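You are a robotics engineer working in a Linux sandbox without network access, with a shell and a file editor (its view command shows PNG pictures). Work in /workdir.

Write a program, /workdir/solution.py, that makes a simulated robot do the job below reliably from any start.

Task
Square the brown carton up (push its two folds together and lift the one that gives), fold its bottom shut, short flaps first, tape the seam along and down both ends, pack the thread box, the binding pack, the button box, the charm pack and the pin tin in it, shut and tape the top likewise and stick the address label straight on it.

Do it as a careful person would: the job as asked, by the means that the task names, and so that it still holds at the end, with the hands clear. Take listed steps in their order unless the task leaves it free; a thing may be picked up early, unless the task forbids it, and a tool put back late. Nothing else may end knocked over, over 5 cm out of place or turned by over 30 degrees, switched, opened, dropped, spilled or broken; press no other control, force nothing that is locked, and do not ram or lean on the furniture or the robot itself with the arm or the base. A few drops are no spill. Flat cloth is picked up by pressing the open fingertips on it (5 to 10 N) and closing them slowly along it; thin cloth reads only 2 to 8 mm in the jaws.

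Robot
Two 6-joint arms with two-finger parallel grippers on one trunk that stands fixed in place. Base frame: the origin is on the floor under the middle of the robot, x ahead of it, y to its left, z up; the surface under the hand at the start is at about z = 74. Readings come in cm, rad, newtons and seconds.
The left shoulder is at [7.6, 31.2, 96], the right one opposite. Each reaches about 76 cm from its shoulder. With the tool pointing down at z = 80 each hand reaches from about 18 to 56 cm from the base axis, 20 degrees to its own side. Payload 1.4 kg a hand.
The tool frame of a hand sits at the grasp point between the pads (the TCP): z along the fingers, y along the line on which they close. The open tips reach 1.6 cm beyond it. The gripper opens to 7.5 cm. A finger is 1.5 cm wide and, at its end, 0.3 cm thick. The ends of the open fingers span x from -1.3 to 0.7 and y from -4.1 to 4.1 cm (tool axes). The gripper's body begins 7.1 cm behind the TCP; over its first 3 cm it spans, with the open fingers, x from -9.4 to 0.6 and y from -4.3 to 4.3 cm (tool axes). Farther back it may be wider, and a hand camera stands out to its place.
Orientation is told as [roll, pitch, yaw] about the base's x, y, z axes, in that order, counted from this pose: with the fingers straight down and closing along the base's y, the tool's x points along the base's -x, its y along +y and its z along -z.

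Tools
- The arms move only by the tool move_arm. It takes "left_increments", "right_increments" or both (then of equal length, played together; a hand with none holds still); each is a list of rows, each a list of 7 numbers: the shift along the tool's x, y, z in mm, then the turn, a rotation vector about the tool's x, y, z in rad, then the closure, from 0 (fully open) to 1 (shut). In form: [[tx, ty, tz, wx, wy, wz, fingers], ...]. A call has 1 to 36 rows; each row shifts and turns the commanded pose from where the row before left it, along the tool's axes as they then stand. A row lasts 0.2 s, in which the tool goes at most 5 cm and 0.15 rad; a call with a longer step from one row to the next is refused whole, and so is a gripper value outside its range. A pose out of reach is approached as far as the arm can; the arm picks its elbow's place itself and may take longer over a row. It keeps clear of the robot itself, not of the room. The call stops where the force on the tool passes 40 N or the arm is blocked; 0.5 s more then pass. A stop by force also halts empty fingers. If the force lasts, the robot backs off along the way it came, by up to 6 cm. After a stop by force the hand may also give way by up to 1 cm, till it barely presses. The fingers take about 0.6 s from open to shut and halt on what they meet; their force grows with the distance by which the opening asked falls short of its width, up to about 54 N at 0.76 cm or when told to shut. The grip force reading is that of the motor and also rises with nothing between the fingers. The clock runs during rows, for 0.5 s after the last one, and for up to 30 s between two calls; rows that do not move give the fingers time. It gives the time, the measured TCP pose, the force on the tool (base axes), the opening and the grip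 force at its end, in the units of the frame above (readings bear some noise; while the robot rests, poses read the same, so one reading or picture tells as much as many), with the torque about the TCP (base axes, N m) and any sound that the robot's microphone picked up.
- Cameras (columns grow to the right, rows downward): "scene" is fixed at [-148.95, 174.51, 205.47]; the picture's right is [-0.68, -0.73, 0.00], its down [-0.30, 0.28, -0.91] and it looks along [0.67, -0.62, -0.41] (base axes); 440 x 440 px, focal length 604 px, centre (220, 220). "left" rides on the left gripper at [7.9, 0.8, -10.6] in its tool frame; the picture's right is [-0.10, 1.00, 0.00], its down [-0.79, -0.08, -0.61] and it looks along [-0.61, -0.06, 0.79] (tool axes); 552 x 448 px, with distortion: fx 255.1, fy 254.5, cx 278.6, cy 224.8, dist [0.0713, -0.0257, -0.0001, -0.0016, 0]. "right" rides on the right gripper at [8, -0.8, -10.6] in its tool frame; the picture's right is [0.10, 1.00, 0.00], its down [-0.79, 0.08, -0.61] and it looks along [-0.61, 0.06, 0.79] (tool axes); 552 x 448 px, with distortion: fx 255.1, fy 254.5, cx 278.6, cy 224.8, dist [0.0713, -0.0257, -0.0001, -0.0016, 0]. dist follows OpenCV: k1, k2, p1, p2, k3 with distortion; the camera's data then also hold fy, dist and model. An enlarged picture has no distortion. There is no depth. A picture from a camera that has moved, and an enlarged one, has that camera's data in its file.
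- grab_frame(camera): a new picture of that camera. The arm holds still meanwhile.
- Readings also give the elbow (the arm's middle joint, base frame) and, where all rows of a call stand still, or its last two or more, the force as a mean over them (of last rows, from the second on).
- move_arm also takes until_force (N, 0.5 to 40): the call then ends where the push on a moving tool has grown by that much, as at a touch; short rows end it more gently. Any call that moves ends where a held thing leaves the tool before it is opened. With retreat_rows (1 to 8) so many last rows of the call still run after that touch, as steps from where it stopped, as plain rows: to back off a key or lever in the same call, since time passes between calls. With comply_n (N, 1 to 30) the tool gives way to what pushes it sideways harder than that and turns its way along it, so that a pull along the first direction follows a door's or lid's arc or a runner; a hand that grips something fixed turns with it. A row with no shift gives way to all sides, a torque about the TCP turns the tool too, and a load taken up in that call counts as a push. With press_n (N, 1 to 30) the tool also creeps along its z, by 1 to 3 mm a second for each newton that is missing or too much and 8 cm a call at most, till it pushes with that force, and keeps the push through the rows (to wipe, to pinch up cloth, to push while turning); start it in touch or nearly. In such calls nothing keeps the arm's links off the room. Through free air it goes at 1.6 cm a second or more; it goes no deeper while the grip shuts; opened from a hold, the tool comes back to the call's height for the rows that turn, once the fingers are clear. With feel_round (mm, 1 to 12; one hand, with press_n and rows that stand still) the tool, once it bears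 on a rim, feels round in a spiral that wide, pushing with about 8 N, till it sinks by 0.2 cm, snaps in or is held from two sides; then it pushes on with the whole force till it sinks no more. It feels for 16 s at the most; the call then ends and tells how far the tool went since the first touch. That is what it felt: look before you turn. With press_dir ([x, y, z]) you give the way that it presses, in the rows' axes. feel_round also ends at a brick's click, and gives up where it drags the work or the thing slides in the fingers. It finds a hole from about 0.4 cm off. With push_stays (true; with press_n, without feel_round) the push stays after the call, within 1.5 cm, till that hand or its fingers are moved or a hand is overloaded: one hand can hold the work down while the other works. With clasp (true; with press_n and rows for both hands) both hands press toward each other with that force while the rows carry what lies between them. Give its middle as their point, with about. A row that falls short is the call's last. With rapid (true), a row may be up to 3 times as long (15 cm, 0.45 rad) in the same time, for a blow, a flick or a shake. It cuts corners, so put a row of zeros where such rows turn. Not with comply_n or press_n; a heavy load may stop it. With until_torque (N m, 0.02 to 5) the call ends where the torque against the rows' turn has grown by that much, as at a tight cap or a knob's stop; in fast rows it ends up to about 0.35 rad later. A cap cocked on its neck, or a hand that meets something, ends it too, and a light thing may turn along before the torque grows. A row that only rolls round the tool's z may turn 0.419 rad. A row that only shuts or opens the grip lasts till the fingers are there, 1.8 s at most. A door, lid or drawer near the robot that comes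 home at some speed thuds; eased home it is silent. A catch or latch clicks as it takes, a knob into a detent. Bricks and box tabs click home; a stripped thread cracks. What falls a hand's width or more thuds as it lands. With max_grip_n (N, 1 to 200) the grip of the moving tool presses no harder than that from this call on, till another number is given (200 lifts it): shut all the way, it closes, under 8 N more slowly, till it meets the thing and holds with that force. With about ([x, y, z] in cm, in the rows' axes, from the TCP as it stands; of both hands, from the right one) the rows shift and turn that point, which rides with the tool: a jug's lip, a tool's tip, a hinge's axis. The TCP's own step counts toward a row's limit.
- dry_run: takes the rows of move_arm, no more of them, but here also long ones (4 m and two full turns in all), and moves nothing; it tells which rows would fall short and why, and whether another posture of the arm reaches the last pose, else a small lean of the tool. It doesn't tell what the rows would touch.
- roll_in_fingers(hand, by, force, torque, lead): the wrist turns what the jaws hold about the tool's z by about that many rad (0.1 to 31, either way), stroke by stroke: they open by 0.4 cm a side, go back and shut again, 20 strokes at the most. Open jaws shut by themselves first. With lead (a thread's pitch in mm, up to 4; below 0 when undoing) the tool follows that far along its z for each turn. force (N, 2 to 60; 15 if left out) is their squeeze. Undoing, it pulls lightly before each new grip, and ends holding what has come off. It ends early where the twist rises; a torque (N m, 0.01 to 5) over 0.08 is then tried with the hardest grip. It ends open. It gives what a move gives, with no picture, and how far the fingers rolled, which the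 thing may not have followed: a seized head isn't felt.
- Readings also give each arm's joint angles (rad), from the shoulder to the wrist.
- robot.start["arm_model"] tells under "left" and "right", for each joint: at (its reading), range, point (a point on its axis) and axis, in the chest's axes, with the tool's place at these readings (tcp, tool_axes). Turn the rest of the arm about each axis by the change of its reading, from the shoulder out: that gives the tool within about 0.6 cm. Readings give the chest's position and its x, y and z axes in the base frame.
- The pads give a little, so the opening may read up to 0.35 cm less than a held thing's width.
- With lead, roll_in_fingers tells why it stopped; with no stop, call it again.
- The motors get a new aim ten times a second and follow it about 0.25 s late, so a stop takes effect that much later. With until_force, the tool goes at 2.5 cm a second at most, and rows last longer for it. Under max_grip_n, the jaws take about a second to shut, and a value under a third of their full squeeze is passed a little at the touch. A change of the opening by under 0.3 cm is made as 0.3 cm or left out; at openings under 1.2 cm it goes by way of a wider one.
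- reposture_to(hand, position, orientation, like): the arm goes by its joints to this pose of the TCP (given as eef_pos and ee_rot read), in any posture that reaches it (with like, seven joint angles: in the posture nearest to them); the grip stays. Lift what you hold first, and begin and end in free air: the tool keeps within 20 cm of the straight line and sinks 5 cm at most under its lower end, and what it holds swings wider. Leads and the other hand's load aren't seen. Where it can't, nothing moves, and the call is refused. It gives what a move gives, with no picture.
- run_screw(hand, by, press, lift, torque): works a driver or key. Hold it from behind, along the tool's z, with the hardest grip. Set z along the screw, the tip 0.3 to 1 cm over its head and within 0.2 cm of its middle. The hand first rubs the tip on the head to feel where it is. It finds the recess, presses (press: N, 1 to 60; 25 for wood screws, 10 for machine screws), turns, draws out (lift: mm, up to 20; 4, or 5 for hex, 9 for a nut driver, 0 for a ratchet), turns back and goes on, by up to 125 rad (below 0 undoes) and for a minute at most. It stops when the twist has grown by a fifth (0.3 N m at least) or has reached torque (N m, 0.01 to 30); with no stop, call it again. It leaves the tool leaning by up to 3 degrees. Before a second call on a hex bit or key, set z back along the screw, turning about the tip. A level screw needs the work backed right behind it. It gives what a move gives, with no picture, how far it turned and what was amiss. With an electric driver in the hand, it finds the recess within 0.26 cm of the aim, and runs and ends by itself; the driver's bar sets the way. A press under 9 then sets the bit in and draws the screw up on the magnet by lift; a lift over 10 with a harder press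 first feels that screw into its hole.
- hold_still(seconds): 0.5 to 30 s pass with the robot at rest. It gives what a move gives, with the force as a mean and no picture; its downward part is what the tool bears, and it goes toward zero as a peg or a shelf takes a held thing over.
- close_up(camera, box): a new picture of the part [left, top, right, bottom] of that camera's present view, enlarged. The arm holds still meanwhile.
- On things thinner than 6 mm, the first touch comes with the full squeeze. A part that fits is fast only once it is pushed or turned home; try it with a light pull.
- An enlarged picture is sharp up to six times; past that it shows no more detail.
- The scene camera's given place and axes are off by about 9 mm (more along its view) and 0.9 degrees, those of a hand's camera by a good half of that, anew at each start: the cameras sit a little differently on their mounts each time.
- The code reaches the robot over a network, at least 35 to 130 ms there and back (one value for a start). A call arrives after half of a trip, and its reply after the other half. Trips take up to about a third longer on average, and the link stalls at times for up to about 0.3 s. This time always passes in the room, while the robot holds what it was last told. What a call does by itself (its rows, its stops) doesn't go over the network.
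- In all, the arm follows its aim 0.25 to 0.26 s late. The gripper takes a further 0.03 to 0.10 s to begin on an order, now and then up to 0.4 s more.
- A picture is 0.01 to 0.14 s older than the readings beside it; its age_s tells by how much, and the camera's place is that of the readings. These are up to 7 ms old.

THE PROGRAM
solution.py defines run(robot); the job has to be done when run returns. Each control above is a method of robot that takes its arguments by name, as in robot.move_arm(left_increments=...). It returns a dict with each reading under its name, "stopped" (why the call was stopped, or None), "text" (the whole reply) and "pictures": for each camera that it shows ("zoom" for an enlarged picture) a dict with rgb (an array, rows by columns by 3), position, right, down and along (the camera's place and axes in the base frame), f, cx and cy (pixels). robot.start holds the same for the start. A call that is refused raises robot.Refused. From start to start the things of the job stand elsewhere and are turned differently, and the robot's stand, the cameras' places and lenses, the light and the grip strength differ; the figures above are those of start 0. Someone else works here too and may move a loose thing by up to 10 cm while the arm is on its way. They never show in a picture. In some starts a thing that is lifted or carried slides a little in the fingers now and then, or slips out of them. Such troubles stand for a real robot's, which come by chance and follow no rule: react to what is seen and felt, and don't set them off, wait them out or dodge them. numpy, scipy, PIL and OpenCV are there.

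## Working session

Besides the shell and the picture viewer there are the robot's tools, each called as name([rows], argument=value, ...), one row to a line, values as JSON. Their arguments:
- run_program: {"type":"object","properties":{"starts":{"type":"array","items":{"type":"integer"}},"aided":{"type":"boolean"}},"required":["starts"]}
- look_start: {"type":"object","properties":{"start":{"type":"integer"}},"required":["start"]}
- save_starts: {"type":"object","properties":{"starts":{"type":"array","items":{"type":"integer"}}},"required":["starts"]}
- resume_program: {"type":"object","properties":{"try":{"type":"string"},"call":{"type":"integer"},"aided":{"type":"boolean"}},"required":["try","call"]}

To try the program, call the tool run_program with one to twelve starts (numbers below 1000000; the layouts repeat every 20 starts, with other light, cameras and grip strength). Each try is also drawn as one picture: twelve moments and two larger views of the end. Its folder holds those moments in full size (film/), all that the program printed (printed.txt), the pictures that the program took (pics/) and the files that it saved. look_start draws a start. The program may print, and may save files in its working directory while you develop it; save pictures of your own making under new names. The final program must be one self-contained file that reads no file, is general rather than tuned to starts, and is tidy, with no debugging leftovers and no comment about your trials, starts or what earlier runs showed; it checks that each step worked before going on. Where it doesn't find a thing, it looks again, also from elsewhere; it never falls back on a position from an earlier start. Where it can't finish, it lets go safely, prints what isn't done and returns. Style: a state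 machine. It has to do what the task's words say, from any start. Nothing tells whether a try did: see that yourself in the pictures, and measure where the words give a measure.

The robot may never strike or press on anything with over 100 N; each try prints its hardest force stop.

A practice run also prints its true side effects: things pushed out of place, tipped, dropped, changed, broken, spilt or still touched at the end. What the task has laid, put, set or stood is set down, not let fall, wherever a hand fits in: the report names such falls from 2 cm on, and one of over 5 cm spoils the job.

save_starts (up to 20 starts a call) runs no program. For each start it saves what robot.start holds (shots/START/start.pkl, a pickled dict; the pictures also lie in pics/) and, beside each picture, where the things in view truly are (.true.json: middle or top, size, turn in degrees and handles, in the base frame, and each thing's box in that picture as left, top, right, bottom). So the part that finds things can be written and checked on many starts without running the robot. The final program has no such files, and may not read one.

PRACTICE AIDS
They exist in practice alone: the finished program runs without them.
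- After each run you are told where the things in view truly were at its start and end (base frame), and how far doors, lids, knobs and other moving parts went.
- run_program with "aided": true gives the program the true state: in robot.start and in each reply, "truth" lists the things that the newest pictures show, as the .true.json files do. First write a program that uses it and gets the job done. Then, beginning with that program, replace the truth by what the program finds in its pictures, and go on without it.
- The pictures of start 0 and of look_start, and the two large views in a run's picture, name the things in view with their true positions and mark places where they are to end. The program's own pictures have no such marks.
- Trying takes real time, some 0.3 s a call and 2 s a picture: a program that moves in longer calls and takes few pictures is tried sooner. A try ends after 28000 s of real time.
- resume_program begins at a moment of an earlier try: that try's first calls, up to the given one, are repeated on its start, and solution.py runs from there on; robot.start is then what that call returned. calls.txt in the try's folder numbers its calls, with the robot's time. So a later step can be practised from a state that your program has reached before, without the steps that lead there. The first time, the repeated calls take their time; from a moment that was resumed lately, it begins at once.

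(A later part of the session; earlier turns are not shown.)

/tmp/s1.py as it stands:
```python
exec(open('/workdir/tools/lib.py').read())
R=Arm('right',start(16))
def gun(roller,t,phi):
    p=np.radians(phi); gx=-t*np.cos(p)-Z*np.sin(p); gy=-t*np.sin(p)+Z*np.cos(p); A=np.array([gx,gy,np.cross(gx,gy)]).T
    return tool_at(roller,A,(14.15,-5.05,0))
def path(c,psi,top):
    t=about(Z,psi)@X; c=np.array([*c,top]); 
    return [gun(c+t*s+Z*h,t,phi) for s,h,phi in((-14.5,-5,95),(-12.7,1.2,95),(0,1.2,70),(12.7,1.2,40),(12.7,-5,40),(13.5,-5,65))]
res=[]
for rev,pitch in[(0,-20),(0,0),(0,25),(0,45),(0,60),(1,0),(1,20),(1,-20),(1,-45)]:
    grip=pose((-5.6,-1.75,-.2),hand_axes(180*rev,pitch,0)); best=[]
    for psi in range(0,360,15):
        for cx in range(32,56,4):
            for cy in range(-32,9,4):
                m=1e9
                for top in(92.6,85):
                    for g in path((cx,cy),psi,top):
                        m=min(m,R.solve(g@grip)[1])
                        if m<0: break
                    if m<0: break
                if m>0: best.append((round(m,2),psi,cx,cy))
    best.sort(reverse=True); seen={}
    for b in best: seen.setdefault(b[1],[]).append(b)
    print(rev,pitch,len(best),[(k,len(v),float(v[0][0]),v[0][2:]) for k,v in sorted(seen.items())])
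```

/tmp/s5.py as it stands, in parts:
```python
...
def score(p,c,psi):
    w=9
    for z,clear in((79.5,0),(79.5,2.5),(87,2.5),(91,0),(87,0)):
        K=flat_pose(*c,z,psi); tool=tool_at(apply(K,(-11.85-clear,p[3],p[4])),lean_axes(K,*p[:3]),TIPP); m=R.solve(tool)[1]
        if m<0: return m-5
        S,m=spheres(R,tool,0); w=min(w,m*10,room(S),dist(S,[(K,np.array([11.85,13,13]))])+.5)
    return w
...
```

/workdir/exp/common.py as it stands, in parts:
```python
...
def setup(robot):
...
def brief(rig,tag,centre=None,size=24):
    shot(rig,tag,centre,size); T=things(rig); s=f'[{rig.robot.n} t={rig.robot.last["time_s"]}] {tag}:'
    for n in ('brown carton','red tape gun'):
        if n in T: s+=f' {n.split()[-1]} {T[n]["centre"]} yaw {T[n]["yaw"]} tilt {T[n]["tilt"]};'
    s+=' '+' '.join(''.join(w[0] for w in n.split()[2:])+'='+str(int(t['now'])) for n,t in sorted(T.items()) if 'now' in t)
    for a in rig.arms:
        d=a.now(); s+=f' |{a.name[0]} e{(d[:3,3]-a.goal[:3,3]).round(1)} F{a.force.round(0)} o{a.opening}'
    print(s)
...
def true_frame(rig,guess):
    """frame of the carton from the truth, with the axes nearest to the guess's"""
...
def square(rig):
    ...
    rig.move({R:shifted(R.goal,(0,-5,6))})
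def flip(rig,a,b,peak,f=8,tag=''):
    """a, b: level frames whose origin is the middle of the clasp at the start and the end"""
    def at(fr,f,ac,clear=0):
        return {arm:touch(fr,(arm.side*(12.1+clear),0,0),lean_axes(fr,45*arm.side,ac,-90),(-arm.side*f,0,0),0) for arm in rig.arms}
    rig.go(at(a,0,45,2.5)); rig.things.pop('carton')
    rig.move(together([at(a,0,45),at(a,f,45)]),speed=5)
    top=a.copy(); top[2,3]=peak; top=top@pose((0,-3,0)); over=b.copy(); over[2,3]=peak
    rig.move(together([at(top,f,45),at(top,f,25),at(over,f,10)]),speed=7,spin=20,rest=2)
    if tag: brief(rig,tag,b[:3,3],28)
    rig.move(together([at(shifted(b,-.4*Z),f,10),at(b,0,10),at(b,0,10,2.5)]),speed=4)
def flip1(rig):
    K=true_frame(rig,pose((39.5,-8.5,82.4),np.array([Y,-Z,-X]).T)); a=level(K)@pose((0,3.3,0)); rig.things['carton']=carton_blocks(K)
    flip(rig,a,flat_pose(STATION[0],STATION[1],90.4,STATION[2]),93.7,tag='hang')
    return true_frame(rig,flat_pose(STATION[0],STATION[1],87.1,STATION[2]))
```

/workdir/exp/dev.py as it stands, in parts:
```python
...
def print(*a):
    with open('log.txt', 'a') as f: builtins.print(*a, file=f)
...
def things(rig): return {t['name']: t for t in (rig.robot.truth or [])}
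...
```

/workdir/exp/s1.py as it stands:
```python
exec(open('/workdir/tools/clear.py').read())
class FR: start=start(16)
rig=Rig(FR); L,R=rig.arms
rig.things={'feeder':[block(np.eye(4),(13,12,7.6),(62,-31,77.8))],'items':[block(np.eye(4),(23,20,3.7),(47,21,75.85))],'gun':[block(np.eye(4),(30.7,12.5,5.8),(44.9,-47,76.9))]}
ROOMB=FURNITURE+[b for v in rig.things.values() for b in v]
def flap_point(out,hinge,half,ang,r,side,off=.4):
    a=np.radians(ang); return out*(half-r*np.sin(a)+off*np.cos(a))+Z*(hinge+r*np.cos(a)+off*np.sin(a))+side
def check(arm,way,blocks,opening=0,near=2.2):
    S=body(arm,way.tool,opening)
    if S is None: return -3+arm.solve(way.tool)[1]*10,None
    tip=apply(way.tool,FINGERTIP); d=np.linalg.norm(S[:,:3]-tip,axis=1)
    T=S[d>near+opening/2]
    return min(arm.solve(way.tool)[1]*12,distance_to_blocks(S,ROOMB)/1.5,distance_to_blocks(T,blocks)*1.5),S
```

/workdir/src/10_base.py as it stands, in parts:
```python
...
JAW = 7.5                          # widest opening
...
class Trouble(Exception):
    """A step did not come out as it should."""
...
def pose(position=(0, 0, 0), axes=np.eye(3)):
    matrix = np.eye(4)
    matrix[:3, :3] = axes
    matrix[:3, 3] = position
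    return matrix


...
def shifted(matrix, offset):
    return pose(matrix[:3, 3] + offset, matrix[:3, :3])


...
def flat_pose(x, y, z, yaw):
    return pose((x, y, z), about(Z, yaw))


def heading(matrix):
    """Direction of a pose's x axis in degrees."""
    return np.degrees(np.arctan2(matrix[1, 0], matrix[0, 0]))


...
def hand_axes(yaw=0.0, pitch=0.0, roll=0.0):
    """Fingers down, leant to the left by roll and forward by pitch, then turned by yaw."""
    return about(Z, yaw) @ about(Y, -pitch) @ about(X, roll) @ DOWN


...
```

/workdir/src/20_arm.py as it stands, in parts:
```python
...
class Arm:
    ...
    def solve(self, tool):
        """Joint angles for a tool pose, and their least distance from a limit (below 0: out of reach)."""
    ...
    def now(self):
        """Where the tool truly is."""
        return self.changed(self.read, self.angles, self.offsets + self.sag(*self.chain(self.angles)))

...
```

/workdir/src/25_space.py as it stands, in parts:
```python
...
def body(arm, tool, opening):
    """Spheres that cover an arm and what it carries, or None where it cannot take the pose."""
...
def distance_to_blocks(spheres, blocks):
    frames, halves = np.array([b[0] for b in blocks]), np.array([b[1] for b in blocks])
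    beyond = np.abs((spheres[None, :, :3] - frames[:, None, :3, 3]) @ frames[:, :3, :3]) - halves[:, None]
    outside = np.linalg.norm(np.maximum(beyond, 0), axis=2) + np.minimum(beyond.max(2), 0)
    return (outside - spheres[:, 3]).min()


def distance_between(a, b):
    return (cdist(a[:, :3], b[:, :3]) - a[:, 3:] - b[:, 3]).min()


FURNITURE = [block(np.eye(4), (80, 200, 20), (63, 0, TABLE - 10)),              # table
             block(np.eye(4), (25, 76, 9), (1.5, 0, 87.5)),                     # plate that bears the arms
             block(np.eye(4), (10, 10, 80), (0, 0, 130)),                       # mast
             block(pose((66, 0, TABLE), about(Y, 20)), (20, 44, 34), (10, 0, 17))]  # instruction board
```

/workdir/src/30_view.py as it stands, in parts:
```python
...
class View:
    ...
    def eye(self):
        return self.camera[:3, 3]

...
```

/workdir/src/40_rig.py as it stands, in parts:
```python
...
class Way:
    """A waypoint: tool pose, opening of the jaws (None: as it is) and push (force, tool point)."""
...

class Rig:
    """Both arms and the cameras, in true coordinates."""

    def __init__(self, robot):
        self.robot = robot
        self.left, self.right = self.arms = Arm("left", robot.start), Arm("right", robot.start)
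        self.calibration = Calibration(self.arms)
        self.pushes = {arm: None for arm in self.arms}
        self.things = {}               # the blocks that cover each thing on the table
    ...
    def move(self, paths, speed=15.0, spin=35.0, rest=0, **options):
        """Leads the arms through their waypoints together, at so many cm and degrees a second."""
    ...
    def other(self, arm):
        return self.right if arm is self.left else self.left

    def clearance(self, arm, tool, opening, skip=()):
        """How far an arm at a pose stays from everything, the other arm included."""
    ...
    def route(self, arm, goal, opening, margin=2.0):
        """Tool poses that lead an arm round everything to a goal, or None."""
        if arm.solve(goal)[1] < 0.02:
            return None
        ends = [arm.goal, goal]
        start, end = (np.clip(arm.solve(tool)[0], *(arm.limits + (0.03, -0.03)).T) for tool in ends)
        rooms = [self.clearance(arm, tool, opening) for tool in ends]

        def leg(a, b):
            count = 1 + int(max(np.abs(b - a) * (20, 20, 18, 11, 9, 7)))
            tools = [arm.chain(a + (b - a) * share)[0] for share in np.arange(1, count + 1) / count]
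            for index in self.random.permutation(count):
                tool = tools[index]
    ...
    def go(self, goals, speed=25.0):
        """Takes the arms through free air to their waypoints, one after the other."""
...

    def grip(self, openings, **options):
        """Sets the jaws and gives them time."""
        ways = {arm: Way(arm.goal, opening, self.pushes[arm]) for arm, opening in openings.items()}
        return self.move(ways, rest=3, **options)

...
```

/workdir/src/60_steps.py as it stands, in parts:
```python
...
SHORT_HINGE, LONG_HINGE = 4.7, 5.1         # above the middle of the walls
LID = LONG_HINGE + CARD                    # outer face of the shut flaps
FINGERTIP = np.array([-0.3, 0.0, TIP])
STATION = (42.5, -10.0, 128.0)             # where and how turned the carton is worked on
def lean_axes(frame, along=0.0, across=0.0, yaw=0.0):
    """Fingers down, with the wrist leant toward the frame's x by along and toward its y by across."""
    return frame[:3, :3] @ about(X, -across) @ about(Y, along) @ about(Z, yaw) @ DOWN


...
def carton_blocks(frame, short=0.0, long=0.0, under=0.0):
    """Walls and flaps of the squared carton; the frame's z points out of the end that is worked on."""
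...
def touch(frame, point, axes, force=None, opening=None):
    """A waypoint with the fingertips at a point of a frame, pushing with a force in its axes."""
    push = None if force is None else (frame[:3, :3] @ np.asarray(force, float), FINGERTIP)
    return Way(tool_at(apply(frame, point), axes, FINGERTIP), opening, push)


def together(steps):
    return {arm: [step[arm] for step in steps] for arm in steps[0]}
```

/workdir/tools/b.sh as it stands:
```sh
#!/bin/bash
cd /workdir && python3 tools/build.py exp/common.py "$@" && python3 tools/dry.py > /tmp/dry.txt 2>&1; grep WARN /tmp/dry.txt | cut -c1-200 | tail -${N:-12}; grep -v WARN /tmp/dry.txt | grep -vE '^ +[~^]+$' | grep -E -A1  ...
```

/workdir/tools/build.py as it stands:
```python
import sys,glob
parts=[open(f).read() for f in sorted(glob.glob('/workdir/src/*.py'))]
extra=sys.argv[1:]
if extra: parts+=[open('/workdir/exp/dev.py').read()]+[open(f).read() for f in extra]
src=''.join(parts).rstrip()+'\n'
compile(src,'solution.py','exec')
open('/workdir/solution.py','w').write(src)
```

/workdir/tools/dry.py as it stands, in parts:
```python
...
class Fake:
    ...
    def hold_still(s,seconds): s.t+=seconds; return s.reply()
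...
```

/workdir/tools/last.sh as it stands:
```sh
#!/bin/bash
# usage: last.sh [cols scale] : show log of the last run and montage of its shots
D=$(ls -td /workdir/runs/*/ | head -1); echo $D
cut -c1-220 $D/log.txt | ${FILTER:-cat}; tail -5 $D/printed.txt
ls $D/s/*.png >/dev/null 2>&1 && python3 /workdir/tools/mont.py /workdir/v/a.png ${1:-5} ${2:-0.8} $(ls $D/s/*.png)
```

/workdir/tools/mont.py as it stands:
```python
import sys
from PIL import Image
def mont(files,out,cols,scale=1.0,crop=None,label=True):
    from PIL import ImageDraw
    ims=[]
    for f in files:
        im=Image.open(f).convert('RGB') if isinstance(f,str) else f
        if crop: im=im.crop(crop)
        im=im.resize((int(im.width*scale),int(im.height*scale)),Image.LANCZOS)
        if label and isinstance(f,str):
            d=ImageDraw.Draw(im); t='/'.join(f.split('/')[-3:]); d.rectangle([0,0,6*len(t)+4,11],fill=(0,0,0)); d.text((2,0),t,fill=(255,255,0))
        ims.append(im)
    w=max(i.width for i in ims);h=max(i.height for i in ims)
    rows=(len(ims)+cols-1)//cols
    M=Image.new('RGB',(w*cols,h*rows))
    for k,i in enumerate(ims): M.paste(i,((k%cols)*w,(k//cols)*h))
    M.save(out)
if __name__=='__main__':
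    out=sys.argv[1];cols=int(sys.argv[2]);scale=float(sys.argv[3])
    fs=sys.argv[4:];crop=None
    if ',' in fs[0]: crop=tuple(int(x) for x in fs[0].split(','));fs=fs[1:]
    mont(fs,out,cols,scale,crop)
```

```bash
cd /workdir; cat >> exp/s1.py <<'EOF'
def cem(score,lo,hi,n=120,rounds=14,seed=0,x0=None):
    rng=np.random.default_rng(seed); lo,hi=np.array(lo,float),np.array(hi,float)
    P=rng.uniform(lo,hi,(n*2,len(lo))) if x0 is None else np.clip(np.array(x0)+rng.normal(size=(n,len(lo)))*(hi-lo)*.08*(np.arange(n)>0)[:,None],lo,hi)
    V=np.array([score(p) for p in P])
    for k in range(rounds):
        top=P[np.argsort(-V)[:max(8,n//8)]]; m=len(top)
        Q=np.clip(top[rng.integers(0,m//2,n//2)]+.7*(top[rng.integers(0,m,n//2)]-top[rng.integers(0,m,n//2)])+rng.normal(size=(n//2,len(lo)))*(hi-lo)*.03/(1+k/4),lo,hi)
        P=np.vstack([P,Q]); V=np.r_[V,[score(p) for p in Q]]
    return V.max(),P[V.argmax()]
np.set_printoptions(precision=1,suppress=True,linewidth=200)
EOF
cat > exp/s2.py <<'EOF'
exec(open('/workdir/exp/s1.py').read())
import sys
STEPS=((0,6,0),(45,6,.35),(90,5,.7),(130,4.5,1))
def ways(arm,p,K,ang,r,sh):
    s=arm.side; return touch(K,flap_point(s*X,4.7,11.675,ang,r,p[5]*Y),lean_axes(K,s*(p[0]+sh*(p[1]-p[0])),p[2]+sh*(p[3]-p[2]),p[4]))
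def single(arm,p,zs=(87.1,79.5)):
    worst=9;SS=[]
    for zc in zs:
        K=flat_pose(STATION[0],STATION[1],zc,STATION[2])
        for ang,r,sh in STEPS:
            v,S=check(arm,ways(arm,p,K,ang,r,sh),carton_blocks(K,ang,0)); worst=min(worst,v); SS.append(S)
    return worst,SS
if __name__=='__main__':
  for lo,hi in((-180,-60),(-60,60),(60,180)):
    v,p=cem(lambda p:single(R,p)[0],(-10,-10,-10,-10,lo,-4),(35,35,45,45,hi,4),n=100,rounds=10); print('R',round(v,2),p)
EOF
time python3 exp/s2.py
```

```text
R 1.82 [ 34.6  -2.9  43.4   2.8 -72.7   2.9]
R 2.18 [ 24.5  -5.6  30.3  21.5 -23.4  -3.1]
R 1.07 [ 34.8 -10.   45.   -0.  180.    0.4]
real	0m14.548s
user	0m14.659s
sys	0m0.065s
```

```bash
cd /workdir; cat > exp/s3.py <<'EOF'
__name__='x'; exec(open('/workdir/exp/s2.py').read())
def both(p):
    a,SA=single(L,p[:6]); b,SB=single(R,p[6:]); v=min(a,b)
    if v<-2: return v+.1*(a+b)
    return min(v,min(distance_between(x,y) for x,y in zip(SA,SB))/1.2)+.05*(a+b)
k=int(sys.argv[1])
for xl in ([(20,10,10,10,-100,2),(20,10,-10,-10,90,-2)],[(25,15,10,10,170,-2),(25,15,10,10,-170,-2)])[k]:
  for xr in((30,5,40,15,-72,2.9),(24,5,30,21,-23,-3)):
    v,p=cem(both,(-10,-10,-25,-25,xl[4]-50,-4,-10,-10,-10,-10,xr[4]-50,-4),(45,45,45,45,xl[4]+50,4,35,35,45,45,xr[4]+50,4),n=80,rounds=22,x0=xl+xr); print(round(v,2),p,single(L,p[:6])[0].round(1),single(R,p[6:])[0].round(1))
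EOF
export OMP_NUM_THREADS=1 OPENBLAS_NUM_THREADS=1; python3 exp/s3.py 0 & python3 exp/s3.py 1; wait
```

```text
1.85 [ 22.4   5.6   7.3   2.5 165.8  -2.4  34.3   3.3  39.4  13.2 -79.4   2.3] 1.7 1.7
1.55 [ 42.5  11.1  18.1  -7.  170.1  -1.4  25.4   9.   31.1  17.4 -14.5  -3.5] 1.4 1.4
1.88 [  27.8    6.1   19.8   11.3 -169.3   -1.5   31.4    7.8   43.5   -0.4  -68.     3. ] 1.7 1.7
1.5 [  41.1   12.5   15.1    5.1 -174.6   -1.3   27.4   10.6   34.7   13.3  -16.7   -3.2] 1.4 1.4
2.1 [ 40.7   7.2  -8.6   6.6 -85.7   3.   26.    1.9  27.1   1.5 -42.5   2.4] 1.9 1.9
2.15 [ 42.    7.7  -1.5  -1.  -90.5   3.5  21.9   0.7  26.4  16.1 -18.8  -2.2] 2.0 2.0
1.86 [ 35.9   5.4 -21.4  -6.3 117.4  -3.3  31.    2.   34.8   2.1 -68.2   3.3] 1.7 1.7
2.1 [ 41.2   6.4 -15.3  -7.9  90.8  -2.8  29.8  -0.2  33.   20.2 -25.5  -2.6] 1.9 1.9
```

```bash
cd /workdir; cat > exp/s4.py <<'EOF'
__name__='x'; exec(open('/workdir/exp/s2.py').read())
ST=((0,6,0),(30,6,.3),(60,5.3,.65),(90,4.3,1))
# p: along0 along1 across0 across1 yaw s1 ; s0 common
def lw(arm,p,s0,K,ang,r,sh):
    s=-arm.side; return touch(K,flap_point(s*Y,5.1,8.175,ang,r,(s0+sh**2*(p[5]-s0))*X),lean_axes(K,p[0]+sh*(p[1]-p[0]),s*(p[2]+sh*(p[3]-p[2])),p[4]))
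def one(arm,p,s0):
    worst=9;SS=[]
    for zc in(87.1,79.5):
        K=flat_pose(STATION[0],STATION[1],zc,STATION[2])
        for ang,r,sh in ST:
            v,S=check(arm,lw(arm,p,s0,K,ang,r,sh),carton_blocks(K,90,ang)); worst=min(worst,v); SS.append(S)
        if arm is L: v,S=check(arm,touch(K,(p[5],0,5.5),lean_axes(K,p[1],0,180)),carton_blocks(K,90,90),7.5); worst=min(worst,v)
        SS.append(S)
    return worst,SS
def both(p):
    a,SA=one(L,p[:6],p[12]); b,SB=one(R,p[6:12],p[12]); v=min(a,b)
    if v<-2: return v+.1*(a+b)
    return min(v,min(distance_between(x,y) for x,y in zip(SA,SB))/1.2)+.05*(a+b)
k=int(sys.argv[1])
for yr in ((-90,-30),(-150,30))[k]:
    v,p=cem(both,(-10,10,0,0,150,4, -35,-35,0,0,yr-40,-5, -3),(45,45,45,15,210,8, 35,35,55,45,yr+40,6, 7),n=90,rounds=25,x0=(20,30,25,5,180,6,-10,-10,30,25,yr,0,3)); print(round(v,2),p,one(L,p[:6],p[12])[0].round(1),one(R,p[6:12],p[12])[0].round(1))
EOF
export OMP_NUM_THREADS=1 OPENBLAS_NUM_THREADS=1; python3 exp/s4.py 0 & python3 exp/s4.py 1; wait
```

```text
1.42 [  29.8   42.6   45.     3.9  210.     5.1    2.4    4.7   52.    19.7 -177.4    1.     7. ] 1.2 2.5
1.12 [ 32.7  25.5  42.    7.3 199.    5.8  -8.1  -1.2  27.9  35.4  12.   -1.9   4.5] 1.0 1.0
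1.65 [  32.9   42.8   41.     5.1  151.7    4.1   21.8  -28.4   55.    32.9 -129.2    2.2    4.1] 1.5 1.8
1.48 [ 31.   27.1  37.6   8.3 158.9   6.9 -15.5 -33.2  45.1  27.4 -21.3  -3.5   5.1] 1.3 1.9
```

```bash
cd /workdir; cat >> exp/common.py <<'EOF'
def flap_point(out,ang,r,off=.4):
    short=abs(out[0])>.5; hinge,half=(SHORT_HINGE,11.675) if short else (LONG_HINGE,8.175); a=np.radians(ang)
    return out*(half-r*np.sin(a)+off*np.cos(a))+Z*(hinge+r*np.cos(a)+off*np.sin(a))
def mix(a,b,s): return np.array(a,float)+s*(np.array(b,float)-np.array(a,float))
def shorts(rig,K,log=False):
    L,R=rig.arms; P={L:((40,0,-90),(7,0,-90)),R:((-30,38,-75),(-3,10,-75))}
    def at(ang,r,sh,off=.4): return {a:touch(K,flap_point(a.side*X,ang,r,off)+3*Y,lean_axes(K,*mix(*P[a],sh)),None,0) for a in rig.arms}
    rig.things['carton']=carton_blocks(K); rig.go(at(0,6,0,2.5)); rig.things.pop('carton')
    for s in((0,6,0),(22,6,.17),(45,6,.35),(68,5.5,.52),(90,5,.7),(112,4.7,.85),(135,4.5,1)):
        rig.move(at(*s),speed=6)
        if log and s[0] in(0,45,90,135): brief(rig,f'sh{s[0]}',K[:3,3],28)
    rig.robot.hold_still(seconds=6)
    rig.move(together([at(110,4.7,.85),at(85,5,.7),at(70,5,.6,4),at(70,5,.6,10)]),speed=8)
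    if log: brief(rig,'shorts',K[:3,3],28)
def longs(rig,K,log=False):
    L,R=rig.arms; P={L:((33,-41,165),(40,-5,180)),R:((15,55,-125),(-25,33,-125))}; S={L:6,R:1}
    def at(ang,r,sh,off=.4,f=0): return {a:touch(K,flap_point(-a.side*Y,ang,r,off)+(4+sh**2*(S[a]-4))*X,lean_axes(K,*mix(*P[a],sh)),(0,0,-f),0) for a in rig.arms}
    rig.things['carton']=carton_blocks(K,80); rig.go(at(0,6,0,2.5)); rig.things.pop('carton')
    for s in((0,6,0),(30,6,.3),(60,5.3,.65,.4,2),(90,4.3,1,.4,5)):
        rig.move(at(*s),speed=6)
        if log and s[0] in(30,60,90): brief(rig,f'lo{s[0]}',K[:3,3],28)
    ax=lean_axes(K,40,-6,180)
    rig.move({L:[touch(K,(6,-3.9+k*3.9,LID+k*.4),ax,(0,0,-5),7.5*k) for k in(.2,.4,.6,.8,1)]+[touch(K,(6,0,LID),lean_axes(K,40,0,180),(0,0,-12),7.5)]},speed=2.5)
    if log: brief(rig,'straddle',K[:3,3],28)
    rig.move({R:[at(90,4.3,1)[R],at(90,4.3,1,5)[R]]})
    if log: brief(rig,'longs',K[:3,3],28)
EOF
cat > exp/e12.py <<'EOF'
def run(robot):
    rig=setup(robot);L,R=rig.arms
    square(rig); K=flip1(rig); brief(rig,'up',K[:3,3],28); print(K[:3,3],heading(K))
    shorts(rig,K,True); K=true_frame(rig,K); longs(rig,K,True)
EOF
tools/b.sh exp/e12.py
```

```text
WARN [('run', 841), ('square', 788)] {'left items': -0.0}
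WARN [('run', 841), ('square', 793)] {'left items': -0.0}
WARN [('run', 841), ('square', 794)] {'left items': -0.0}
    f=Fake(); G['run'](f); print('dry ok, t=%.0f'%f.t)
  File "solution.py", line 841, in run
    square(rig); K=flip1(rig); brief(rig,'up',K[:3,3],28); print(K[:3,3],heading(K))
--
Trouble: the right hand cannot reach [ 46.  -21.1  94.7] [ 0.01  0.84  0.91  1.64  0.68 -0.62]
```

```bash
cd /workdir; python3 - <<'EOF'
exec(open('/workdir/exp/s1.py').read())
for name,fr in(('start',flat_pose(36.2,-8,82.4,90)),('start3',flat_pose(34,-8,82.4,90)),('st93',flat_pose(42.5,-10,93.7,128)),('st90',flat_pose(42.5,-10,90.4,128)),('st83',flat_pose(42.5,-10,83,128)),('st86',flat_pose(42.5,-10,86,128)@pose((0,6.5,0)))):
  for arm in(L,R):
   for al in(35,45):
    print(name,arm.name,al,[round(min(arm.solve(w.tool)[1]*10,rig.clearance(arm,w.tool,0,['other arm'])),1).item() for ac in(-10,0,10,20,30,40,50,60,70) for w in[touch(fr,(arm.side*12.1,0,0),lean_axes(fr,al*arm.side,ac,-90))]])
EOF
```

```text
start left 35 [7.5, 8.0, 7.8, 7.7, 6.6, 5.2, 4.0, 3.0, 0.4]Traceback (most recent call last):
  File "<stdin>", line 5, in <module>
AttributeError: 'float' object has no attribute 'item'
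```

```bash
cd /workdir; python3 - <<'EOF'
exec(open('/workdir/exp/s1.py').read())
for name,fr in(('start',flat_pose(36.2,-8,82.4,90)),('st93',flat_pose(42.5,-10,93.7,128)),('st90',flat_pose(42.5,-10,90.4,128)),('st83',flat_pose(42.5,-10,83,128)),('st86',flat_pose(42.5,-10,86,128)@pose((0,6.5,0)))):
  for arm in(L,R):
   for al in(35,45):
    print(name,arm.name,al,np.array([min(arm.solve(w.tool)[1]*10,rig.clearance(arm,w.tool,0,['other arm'])) for ac in(-10,0,10,20,30,40,50,60,70) for w in[touch(fr,(arm.side*12.1,0,0),lean_axes(fr,al*arm.side,ac,-90))]]))
EOF
```

```text
start left 35 [7.5 8.  7.8 7.7 6.6 5.2 4.  3.  0.4]
start left 45 [  6.9   7.5   7.4   7.2   6.1   4.9   3.8   2.9 -10. ]
start right 35 [  6.1   8.2   9.1   7.3   5.6   3.9   2.3   1.  -10. ]
start right 45 [6.  7.5 7.4 7.2 6.1 4.6 3.1 1.9 0.4]
st93 left 35 [6.7 7.  7.3 7.7 7.2 5.7 4.7 4.8 4.3]
st93 left 45 [6.2 6.9 7.5 7.8 6.2 5.  4.5 4.8 5.4]
st93 right 35 [-10.  -10.  -10.  -10.  -10.    2.7   5.    4.    2.8]
st93 right 45 [-10.  -10.  -10.  -10.  -10.  -10.    0.2   1.5   2.1]
st90 left 35 [6.7 7.  7.3 7.1 5.6 4.7 4.6 4.8 4.3]
st90 left 45 [6.2 6.9 7.2 5.9 4.9 4.5 4.5 4.8 4.7]
st90 right 35 [-10.  -10.  -10.  -10.    1.6   3.9   5.3   4.    2.8]
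st90 right 45 [-10.  -10.  -10.  -10.  -10.  -10.    1.4   2.6   2.1]
st83 left 35 [6.7 7.  6.8 5.8 5.1 4.7 4.6 2.8 1. ]
st83 left 45 [ 6.2  6.2  5.9  5.3  4.8  4.5  4.3  2.  -0.7]
st83 right 35 [-10.  -10.  -10.    1.6   3.7   5.6   5.3   4.    2.7]
st83 right 45 [-10.  -10.  -10.  -10.  -10.    2.2   3.7   3.3   2.1]
st86 left 35 [ 5.   4.1  2.2  0.7 -0.  -0.4 -0.5 -0.4 -0.5]
st86 left 45 [ 4.2  2.5  1.   0.2 -0.4 -0.6 -0.6 -0.3 -0.9]
st86 right 35 [-10.  -10.  -10.    2.    3.7   5.2   5.1   3.4   2.5]
st86 right 45 [-10.  -10.  -10.  -10.    0.5   1.5   2.2   2.3   1.2]
```

```bash
cd /workdir; python3 - <<'EOF'
s=open('exp/common.py').read()
i=s.index('def flip(');j=s.index('def flip1')
s=s[:i]+'''def flip(rig,a,b,peak,f=8,tag=''):
    """a, b: level frames whose origin is the middle of the clasp at the start and the end"""
    L,R=rig.arms; AC={L:(45,0),R:(15,48)}
    def at(fr,f,sh,clear=0):
        return {arm:touch(fr,(arm.side*(12.1+clear),0,0),lean_axes(fr,36*arm.side,mix(*AC[arm],sh),-90),(-arm.side*f,0,0),0) for arm in rig.arms}
    rig.go(at(a,0,0,2.5)); rig.things.pop('carton')
    rig.move(together([at(a,0,0),at(a,f,0)]),speed=5)
    top=a.copy(); top[2,3]=peak; top=top@pose((0,-1,0)); over=b.copy(); over[2,3]=peak
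    rig.move(together([at(top,f,.2),at(top,f,.7)]),speed=7,spin=20)
    if tag: brief(rig,tag+'0',b[:3,3],28)
    rig.move(together([at(over,f,1)]),speed=7,spin=20,rest=2)
    if tag: brief(rig,tag,b[:3,3],28)
    rig.move(together([at(shifted(b,-.4*Z),f,1),at(b,0,1),at(b,0,1,2.5)]),speed=4)
'''+s[j:]
open('exp/common.py','w').write(s)
EOF
tools/b.sh exp/e12.py
```

```text
WARN [('run', 844), ('square', 788)] {'left items': -0.0}
WARN [('run', 844), ('square', 793)] {'left items': -0.0}
WARN [('run', 844), ('square', 794)] {'left items': -0.0}
    f=Fake(); G['run'](f); print('dry ok, t=%.0f'%f.t)
  File "solution.py", line 845, in run
    shorts(rig,K,True); K=true_frame(rig,K); longs(rig,K,True)
--
Trouble: the right hand cannot reach [ 46.2 -20.9 104.2] [ 0.14  0.56  0.83  1.54  1.18 -0.79]
```

```bash
cd /workdir; sed -i 's/,at(70,5,.6,4),at(70,5,.6,10)\]/,at(70,5,.6,3)]/' exp/common.py; tools/b.sh exp/e12.py
```

```text
WARN [('run', 844), ('square', 788)] {'left items': -0.0}
WARN [('run', 844), ('square', 793)] {'left items': -0.0}
WARN [('run', 844), ('square', 794)] {'left items': -0.0}
    f=Fake(); G['run'](f); print('dry ok, t=%.0f'%f.t)
  File "solution.py", line 845, in run
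    shorts(rig,K,True); K=true_frame(rig,K); longs(rig,K,True)
--
Trouble: no free way for the left hand
```

```bash
cd /workdir; python3 - <<'EOF'
s=open('src/40_rig.py').read()
i=s.index('    def go(');j=s.index('    def grip(')
s=s[:i]+'''    def travel(self, arm, way, speed):
        """Takes one arm through free air to a waypoint, if there is a way."""
        opening = JAW * (1 - arm.closure)
        tools = self.route(arm, way.tool, arm.opening if len(arm.cargo) else max(opening, way.opening or 0.0))
        if tools is not None:
            self.move({arm: [Way(tool) for tool in tools[:-1]] + [way]}, speed=speed, spin=42)
        return tools is not None

    def go(self, goals, speed=25.0):
        """Takes the arms to their waypoints one after the other; one that is in the way steps aside."""
        waiting = {arm: way if isinstance(way, Way) else Way(way) for arm, way in goals.items()}
        aside = list(waiting)[1:]
        while waiting:
            done = next((arm for arm, way in waiting.items() if self.travel(arm, way, speed)), None)
            if done is not None:
                del waiting[done]
            elif not aside or not self.travel(aside[0], Way(rest_pose(aside.pop())), speed):
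                raise Trouble("no free way for the %s hand" % next(iter(waiting)).name)

'''+s[j:]
s=s.replace('''class Rig:''','''def rest_pose(arm):
    return pose((30, 40 * arm.side, 100), hand_axes(0, 10, 0))


class Rig:''')
s=s.replace('''        if arm.solve(goal)[1] < 0.02:
            return None
        ends''','''        if self.clearance(arm, goal, opening) < -1.0:
            return None
        ends''')
open('src/40_rig.py','w').write(s)
EOF
time tools/b.sh exp/e12.py
```

```text
WARN [('run', 852), ('square', 796)] {'left items': -0.0}
WARN [('run', 852), ('square', 801)] {'left items': -0.0}
WARN [('run', 852), ('square', 802)] {'left items': -0.0}
    f=Fake(); G['run'](f); print('dry ok, t=%.0f'%f.t)
  File "solution.py", line 853, in run
    shorts(rig,K,True); K=true_frame(rig,K); longs(rig,K,True)
--
Trouble: no free way for the left hand
real	0m1.077s
user	0m1.225s
sys	0m0.053s
```

```bash
cd /workdir; cat >> exp/dev.py <<'EOF'
_travel=Rig.travel
def travel_dev(self,arm,way,speed):
    ok=_travel(self,arm,way,speed)
    if not ok:
        def parts(tool):
            S=body(arm,tool,arm.opening)
            if S is None: return 'unreachable'
            o=self.other(arm); B=body(o,o.goal,o.opening)
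            return {k:round(float(distance_to_blocks(S,b)),1) for k,b in {**self.things,'room':FURNITURE}.items()},B is not None and round(float(distance_between(S,B)),1)
        print('   no way',arm.name,'from',parts(arm.goal),'to',parts(way.tool))
    return ok
Rig.travel=travel_dev
EOF
tools/b.sh exp/e12.py >/dev/null; grep 'no way' /tmp/dry/log.txt
```

```text
   no way left from ({'feeder': 31.6, 'items': 24.6, 'gun': 38.5, 'carton': 2.8, 'room': 12.2}, 11.3) to unreachable
   no way left from ({'feeder': 31.6, 'items': 24.6, 'gun': 38.5, 'carton': 2.8, 'room': 12.2}, 4.2) to unreachable
   no way left from ({'feeder': 31.6, 'items': 24.6, 'gun': 38.5, 'carton': 2.8, 'room': 12.2}, 24.5) to unreachable
```

```bash
cd /workdir; python3 - <<'EOF'
s=open('exp/s4.py').read()
s=s.replace("ST=((0,6,0),","ST=((0,6,-1),(0,6,0),")
s=s.replace("s=-arm.side; return touch(K,flap_point(s*Y,5.1,8.175,ang,r,(s0+sh**2*(p[5]-s0))*X)","off=2 if sh<0 else .4; sh=max(sh,0); s=-arm.side; return touch(K,flap_point(s*Y,5.1,8.175,ang,r,(s0+sh**2*(p[5]-s0))*X,off)")
s=s.replace("for yr in ((-90,-30),(-150,30))[k]","for yr in ((-110,),(-130,))[k]").replace("x0=(20,30,25,5,180,6,-10,-10,30,25,yr,0,3)","x0=(33,40,30,5,170,6,15,-25,55,33,yr,1,4)")
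open('exp/s4.py','w').write(s)
EOF
export OMP_NUM_THREADS=1 OPENBLAS_NUM_THREADS=1; python3 exp/s4.py 0 & python3 exp/s4.py 1; wait
```

```text
1.87 [  31.9   45.    45.     0.   150.     5.7   -3.7  -13.8   53.4   44.2 -169.7    2.7    6.9] 1.7 1.9
1.9 [ 31.8  30.8  45.   13.5 150.2   7.2  -2.8 -32.   50.6  14.2 -78.3  -2.    7. ] 1.7 2.4
```

```bash
cd /workdir; python3 - <<'EOF'
s=open('exp/common.py').read()
s=s.replace("P={L:((33,-41,165),(40,-5,180)),R:((15,55,-125),(-25,33,-125))}; S={L:6,R:1}","P={L:((32,-45,150),(36,-8,165)),R:((-3,50,-78),(-30,18,-78))}; S={L:6.5,R:0}").replace("(4+sh**2*(S[a]-4))","(6.5+sh**2*(S[a]-6.5))").replace("rig.go(at(0,6,0,2.5)); rig.things.pop('carton')\n    for s in((0,6,0),(30","rig.go(at(0,6,0,2)); rig.things.pop('carton')\n    for s in((0,6,0),(30")
s=s.replace("rig.move({L:[touch(K,(6,-3.9+k*3.9","rig.move({L:[touch(K,(6.5,-3.9+k*3.9").replace("touch(K,(6,0,LID),lean_axes(K,40,0,180)","touch(K,(6.5,0,LID),lean_axes(K,40,0,180)")
open('exp/common.py','w').write(s)
EOF
tools/b.sh exp/e12.py
```

```text
WARN [('run', 864), ('square', 808)] {'left items': -0.0}
WARN [('run', 864), ('square', 813)] {'left items': -0.0}
WARN [('run', 864), ('square', 814)] {'left items': -0.0}
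WARN [('travel_dev', 751), ('travel', 636)] {'left reach': 0.3}
dry ok, t=102
```

run_program(starts=[16], aided=true)

```text
start 16: the program crashed; ended at 105 s after 57 calls; force stops 0; side effects: none; picture: runs/019_start16/film.png
truly, at the start (base frame, cm): brown carton middle [39.5, -8.5, 74.2], turned -90.0 degrees; thread box middle [56.0, 25.0, 76.1], turned -90.0 degrees; brown carton inside top [35.0, -8.5, 82.3], turned -90.0 degrees; binding pack middle [47.0, 25.0, 75.6], turned -90.0 degrees; button box middle [38.0, 26.0, 75.9], turned -90.0 degrees; charm pack middle [53.0, 14.3, 75.8], turned -90.0 degrees; pin tin middle [41.0, 14.5, 75.7], turned -90.0 degrees; address label middle [59.9, -31.0, 81.5], turned -90.0 degrees; brown carton front bottom flap middle [30.4, -8.5, 74.2], turned to 0.0 degrees (shut 90.0, open 0.0); brown carton left bottom flap middle [30.8, -5.0, 74.8], turned to 0.0 degrees (shut 90.0, open 0.0); brown carton left wall middle [39.5, -5.0, 74.8], turned to 2.0 degrees (shut 90.0, open 0.0); brown carton back bottom flap middle [30.4, -24.5, 75.1], turned to 0.0 degrees (shut 90.0, open 0.0); order board middle [47.0, 20.5, 74.3], turned -90.0 degrees; brown carton back wall middle [39.5, -24.5, 75.1], turned to 178.0 degrees (shut 90.0, open 0.0); brown carton right bottom flap middle [30.8, -28.0, 74.5], turned to -0.0 degrees (shut 90.0, open 0.0); brown carton right wall middle [39.5, -28.0, 74.5], turned to 2.0 degrees (shut 90.0, open 0.0)
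truly, at the end (base frame, cm): brown carton middle [29.8, -12.9, 87.1], turned -63.0 degrees; thread box middle [56.0, 25.0, 76.1], turned -90.0 degrees; binding pack middle [47.0, 25.0, 75.6], turned -90.0 degrees; button box middle [38.0, 26.0, 75.9], turned -90.0 degrees; charm pack middle [53.0, 14.3, 75.8], turned -90.0 degrees; pin tin middle [41.0, 14.5, 75.7], turned -90.0 degrees; address label middle [59.9, -31.0, 81.5], turned -90.0 degrees; brown carton left bottom flap middle [33.5, -1.9, 93.4], turned to 66.6 degrees (shut 90.0, open 0.0); brown carton front bottom flap middle [29.7, -12.9, 96.3], turned to -1.0 degrees (shut 90.0, open 0.0); brown carton back bottom flap middle [44.3, -5.2, 96.3], turned to -1.3 degrees (shut 90.0, open 0.0); brown carton left wall middle [31.7, 1.4, 87.1], turned to 91.1 degrees (shut 90.0, open 0.0); brown carton back wall middle [44.3, -5.2, 87.1], turned to 88.9 degrees (shut 90.0, open 0.0); brown carton right bottom flap middle [41.8, -18.5, 95.8], turned to 15.0 degrees (shut 90.0, open 0.0); brown carton right wall middle [42.3, -19.5, 87.1], turned to 91.1 degrees (shut 90.0, open 0.0); brown carton left top flap middle [31.7, 1.4, 78.4], turned to -0.0 degrees (shut 90.0, open 0.0); brown carton front top flap middle [29.9, -12.9, 78.0], turned to 1.4 degrees (shut 90.0, open 0.0)
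truly, parts that move: brown carton front bottom flap turns from 90 (shut) to 0 (open) degrees: 0 at the start, -1 to 0.6 on the way, -1 at the end; brown carton left bottom flap turns from 90 (shut) to 0 (open) degrees: 0 at the start, 0 to 112.8 on the way, 66.6 at the end; brown carton left wall turns from 90 (shut) to 0 (open) degrees: 2 at the start, 2 to 112.8 on the way, 91.1 at the end; brown carton back bottom flap turns from 90 (shut) to 0 (open) degrees: 0 at the start, -5.1 to 0 on the way, -1.3 at the end; brown carton back wall turns from 90 (shut) to 0 (open) degrees: 178 at the start, 45 to 178 on the way, 88.9 at the end; brown carton right bottom flap turns from 90 (shut) to 0 (open) degrees: -0 at the start, -0 to 34.8 on the way, 15 at the end; brown carton right wall turns from 90 (shut) to 0 (open) degrees: 2 at the start, 2 to 135 on the way, 91.1 at the end; brown carton right top flap turns from 90 (shut) to 0 (open) degrees: -0 at the start, -0 to -0 on the way, -0 at the end
Traceback (most recent call last):
  File "solution.py", line 865, in run
    shorts(rig,K,True); K=true_frame(rig,K); longs(rig,K,True)
                                             ~~~~~^^^^^^^^^^^^
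  File "solution.py", line 853, in longs
    rig.things['carton']=carton_blocks(K,80); rig.go(at(0,6,0,2)); rig.things.pop('carton')
                                              ~~~~~~^^^^^^^^^^^^^
  File "solution.py", line 648, in go
    raise Trouble("no free way for the %s hand" % next(iter(waiting)).name)
<run_path>.Trouble: no free way for the left hand
```

```bash
cd /workdir; tools/last.sh 5 0.7
```

```text
/workdir/runs/019_start16/
cal [np.int64(7), np.int64(6)] [-0.   -4.17  3.01] [array([-0.07, -1.06, -0.14, -1.76, -0.54, -4.63]), array([-0.75, -0.41, -0.65, -1.14, -2.87,  0.17])]
[34 t=59.8] hang0: carton [31.0, -7.7, 86.2] yaw -91.0 tilt 64; bbf=0 fbf=0 lbf=0 ltf=0 lw=90 rbf=0 rtf=0 rw=90 |l e[-0.3 -0.3  0.2] F[-5.  9. -2.] o0.0 |r e[-0.3  0.6 -0. ] F[-2. -7. -1.] o0.0
[36 t=63.1] hang: carton [36.4, -16.9, 87.5] yaw -63.0 tilt 78; bbf=0 bw=67 fbf=0 lbf=0 ltf=0 lw=112 rbf=0 rw=112 |l e[ 0.9 -0.3  0.4] F[-1.  4. -0.] o0.0 |r e[-1.1  0.3 -0.1] F[ 0. -4. -1.] o0.0
[38 t=67.0] up: carton [33.2, -15.6, 87.1] yaw -68.0 tilt 90; bbf=0 bw=79 lbf=0 ltf=0 lw=100 rbf=1 rtf=0 rw=100 |l e[-0.1 -0.1 -0. ] F[ 4. -2. -0.] o0.0 |r e[-0.1  0.   0.2] F[-7.  2. -0.] o0.0
[ 40.78 -12.54  87.07] 112.0
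[42 t=72.8] sh0: carton [33.3, -15.8, 87.1] yaw -68.0 tilt 90; bbf=0 bw=82 fbf=0 lbf=0 ltf=0 lw=97 rbf=1 rw=97 |l e[-0.2  0.3 -0.1] F[-4.  2. -0.] o0.0 |r e[ 0.1  0.  -0. ] F[ 4. -2.  2.] o0.0
[45 t=75.1] sh45: carton [33.8, -16.4, 87.1] yaw -66.0 tilt 90; bbf=0 bw=83 fbf=0 lbf=27 ltf=0 lw=96 rbf=16 rw=96 |l e[-0.8  1.3  0.4] F[-2.  6.  2.] o0.0 |r e[ 1.7 -2.   0.7] F[ 2. -5.  4.] o0.0
[48 t=77.4] sh90: carton [33.9, -16.3, 87.1] yaw -66.0 tilt 90; bbf=-5 bw=84 fbf=-1 lbf=60 lw=95 rbf=34 rtf=0 rw=95 |l e[-0.2  0.5  2.5] F[-4.  6.  8.] o0.0 |r e[ 2.8 -2.   2.4] F[-1. -6.  6.] o0.0
[51 t=79.5] sh135: carton [33.4, -15.5, 87.1] yaw -65.0 tilt 90; bbf=-1 bw=87 fbf=-1 lbf=112 ltf=0 lw=92 rbf=25 rw=92 |l e[ 0.  -0.8  1.7] F[-4.  3.  3.] o0.0 |r e[ 3.  -1.4  3.1] F[ 0. -4. 10.] o0.0
[54 t=88.4] shorts: carton [29.8, -12.9, 87.1] yaw -63.0 tilt 90; bbf=-1 bw=88 fbf=-1 lbf=66 lw=91 rbf=15 rtf=0 rw=91 |l e[-0.2  0.  -0.2] F[ 2. -3.  2.] o0.0 |r e[-0.2 -0.  -0.4] F[3. 1. 0.] o0.0
   no way left from ({'feeder': 31.2, 'items': 25.1, 'gun': 38.0, 'carton': 1.9, 'room': 11.6}, 11.7) to unreachable
   no way left from ({'feeder': 31.2, 'items': 25.1, 'gun': 38.0, 'carton': 1.9, 'room': 11.6}, 0.5) to unreachable
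   no way left from ({'feeder': 31.2, 'items': 25.1, 'gun': 38.0, 'carton': 1.9, 'room': 11.6}, 26.1) to unreachable
    rig.things['carton']=carton_blocks(K,80); rig.go(at(0,6,0,2)); rig.things.pop('carton')
                                              ~~~~~~^^^^^^^^^^^^^
  File "solution.py", line 648, in go
    raise Trouble("no free way for the %s hand" % next(iter(waiting)).name)
<run_path>.Trouble: no free way for the left hand
```

View /workdir/v/a.png

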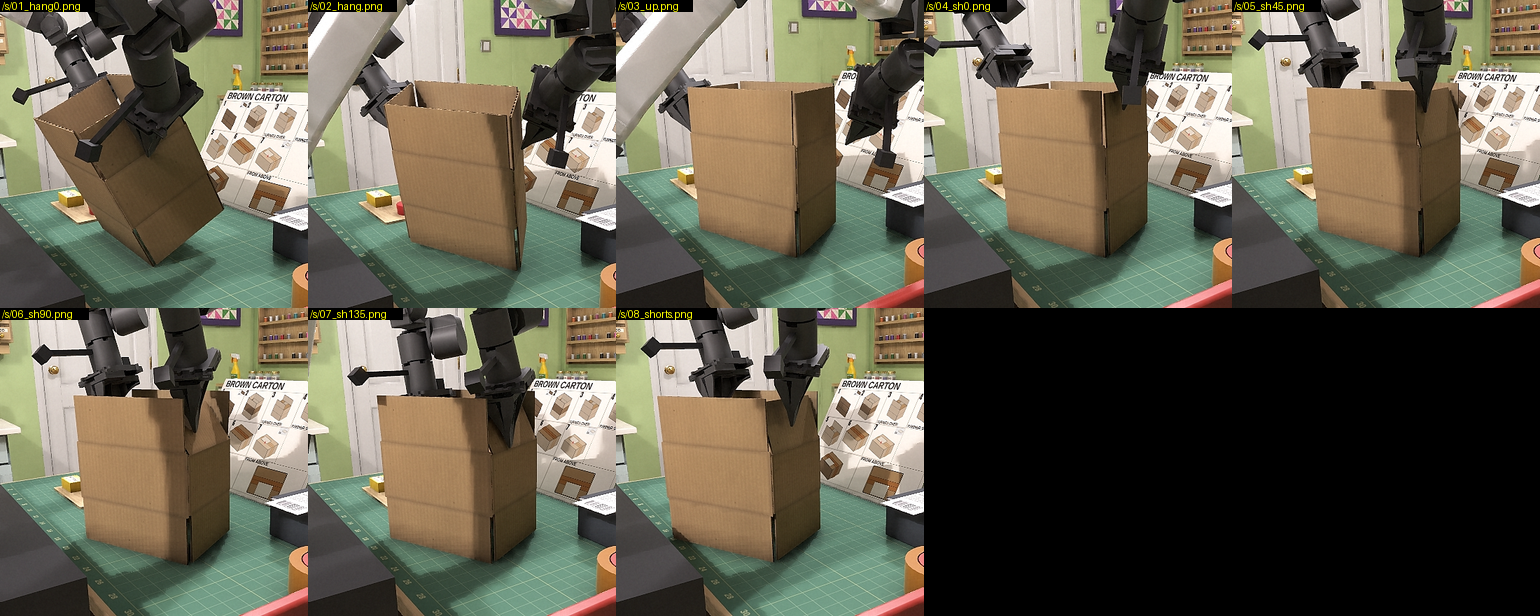

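```bash
cd /workdir; cat > exp/e13.py <<'EOF'
def run(robot):
    rig=setup(robot);L,R=rig.arms; I=np.eye(4)
    for name,(p,r,yaw,op) in dict(side50=(10,50,0,0),side25=(10,25,0,0),side10=(0,10,0,0),p45=(45,0,0,0),p55=(55,0,0,0),m20=(-20,0,0,0),m35=(-35,0,0,0),corner=(30,35,0,0),corner2=(-20,35,0,0)).items():
        x=43 if p>=0 else 37
        def at(dy,z,f,op=op): return {a:touch(I,(x,(-6 if a is L else -24)+dy*a.side,z+(74.95 if a is L else 75.25)),hand_axes(yaw,p,-r*a.side),(0,0,-f),op) for a in rig.arms}
        try:
            rig.move(at(0,3,0),rest=3); rig.move(together([at(0,0,0),at(0,0,10)]),speed=5); out=f'{name}: '
            for dy in(2,4,6):
                rig.move(at(dy,0,10),speed=3,rest=2); out+=' | '+' '.join(f'{a.force[1]:.0f}/{a.force[2]:.0f} e{(a.now()-a.goal)[1,3]:.1f}' for a in rig.arms)
            print(out)
        except Trouble as e: print(name,e)
        rig.move({a:Way(a.now(),None,((0,0,-3),FINGERTIP)) for a in rig.arms}); rig.move({a:shifted(a.goal,2*Z) for a in rig.arms})
EOF
tools/b.sh exp/e13.py; cat /tmp/dry/log.txt | grep -v '|'
```

```text
WARN [('run', 870)] {'right gun': -0.4}
WARN [('run', 873)] {'left items': -2.2, 'right gun': -2.3}
WARN [('run', 873)] {'left items': -2.2, 'right gun': -2.3}
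WARN [('run', 873)] {'left items': -1.4}
WARN [('run', 873)] {'left items': -1.0}
WARN [('run', 873)] {'left items': -0.2, 'right gun': -0.1}
WARN [('run', 873)] {'left items': -0.2, 'right gun': 0.1}
dry ok, t=98
cal [0, 0] None [array([0., 0., 0., 0., 0., 0.]), array([0., 0., 0., 0., 0., 0.])]
m20 the left hand cannot reach [37.3 -5.1 78.8] [0.73 1.46 0.24 1.61 1.42 0.7 ]
m35 the left hand cannot reach [37.6 -3.7 78.2] [0.71 1.47 0.24 1.64 1.42 0.66]
```

```bash
cd /workdir; sed -i 's/,m20=(-20,0,0,0),m35=(-35,0,0,0)//; s/,corner2=(-20,35,0,0)//; s/(-6 if a is L else -24)/(-10 if a is L else -22)/; s/for dy in(2,4,6)/for dy in(2,3.5,5)/; s/side50=(10,50/side45=(10,45/' exp/e13.py; tools/b.sh exp/e13.py
```

```text
WARN [('run', 868)] {'arms': -0.6}
WARN [('run', 868)] {'arms': -0.6}
WARN [('run', 870)] {'arms': 0.5}
WARN [('run', 868)] {'arms': -0.3}
WARN [('run', 868)] {'arms': -0.3}
dry ok, t=74
```

```bash
cd /workdir; sed -i 's/(-10 if a is L else -22)/(-8 if a is L else -23)/' exp/e13.py; tools/b.sh exp/e13.py
```

```text
WARN [('run', 873)] {'right gun': 0.6}
WARN [('run', 868)] {'left reach': 0.1}
WARN [('run', 868)] {'left reach': 0.2}
WARN [('run', 870)] {'left reach': 0.6}
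dry ok, t=82
```

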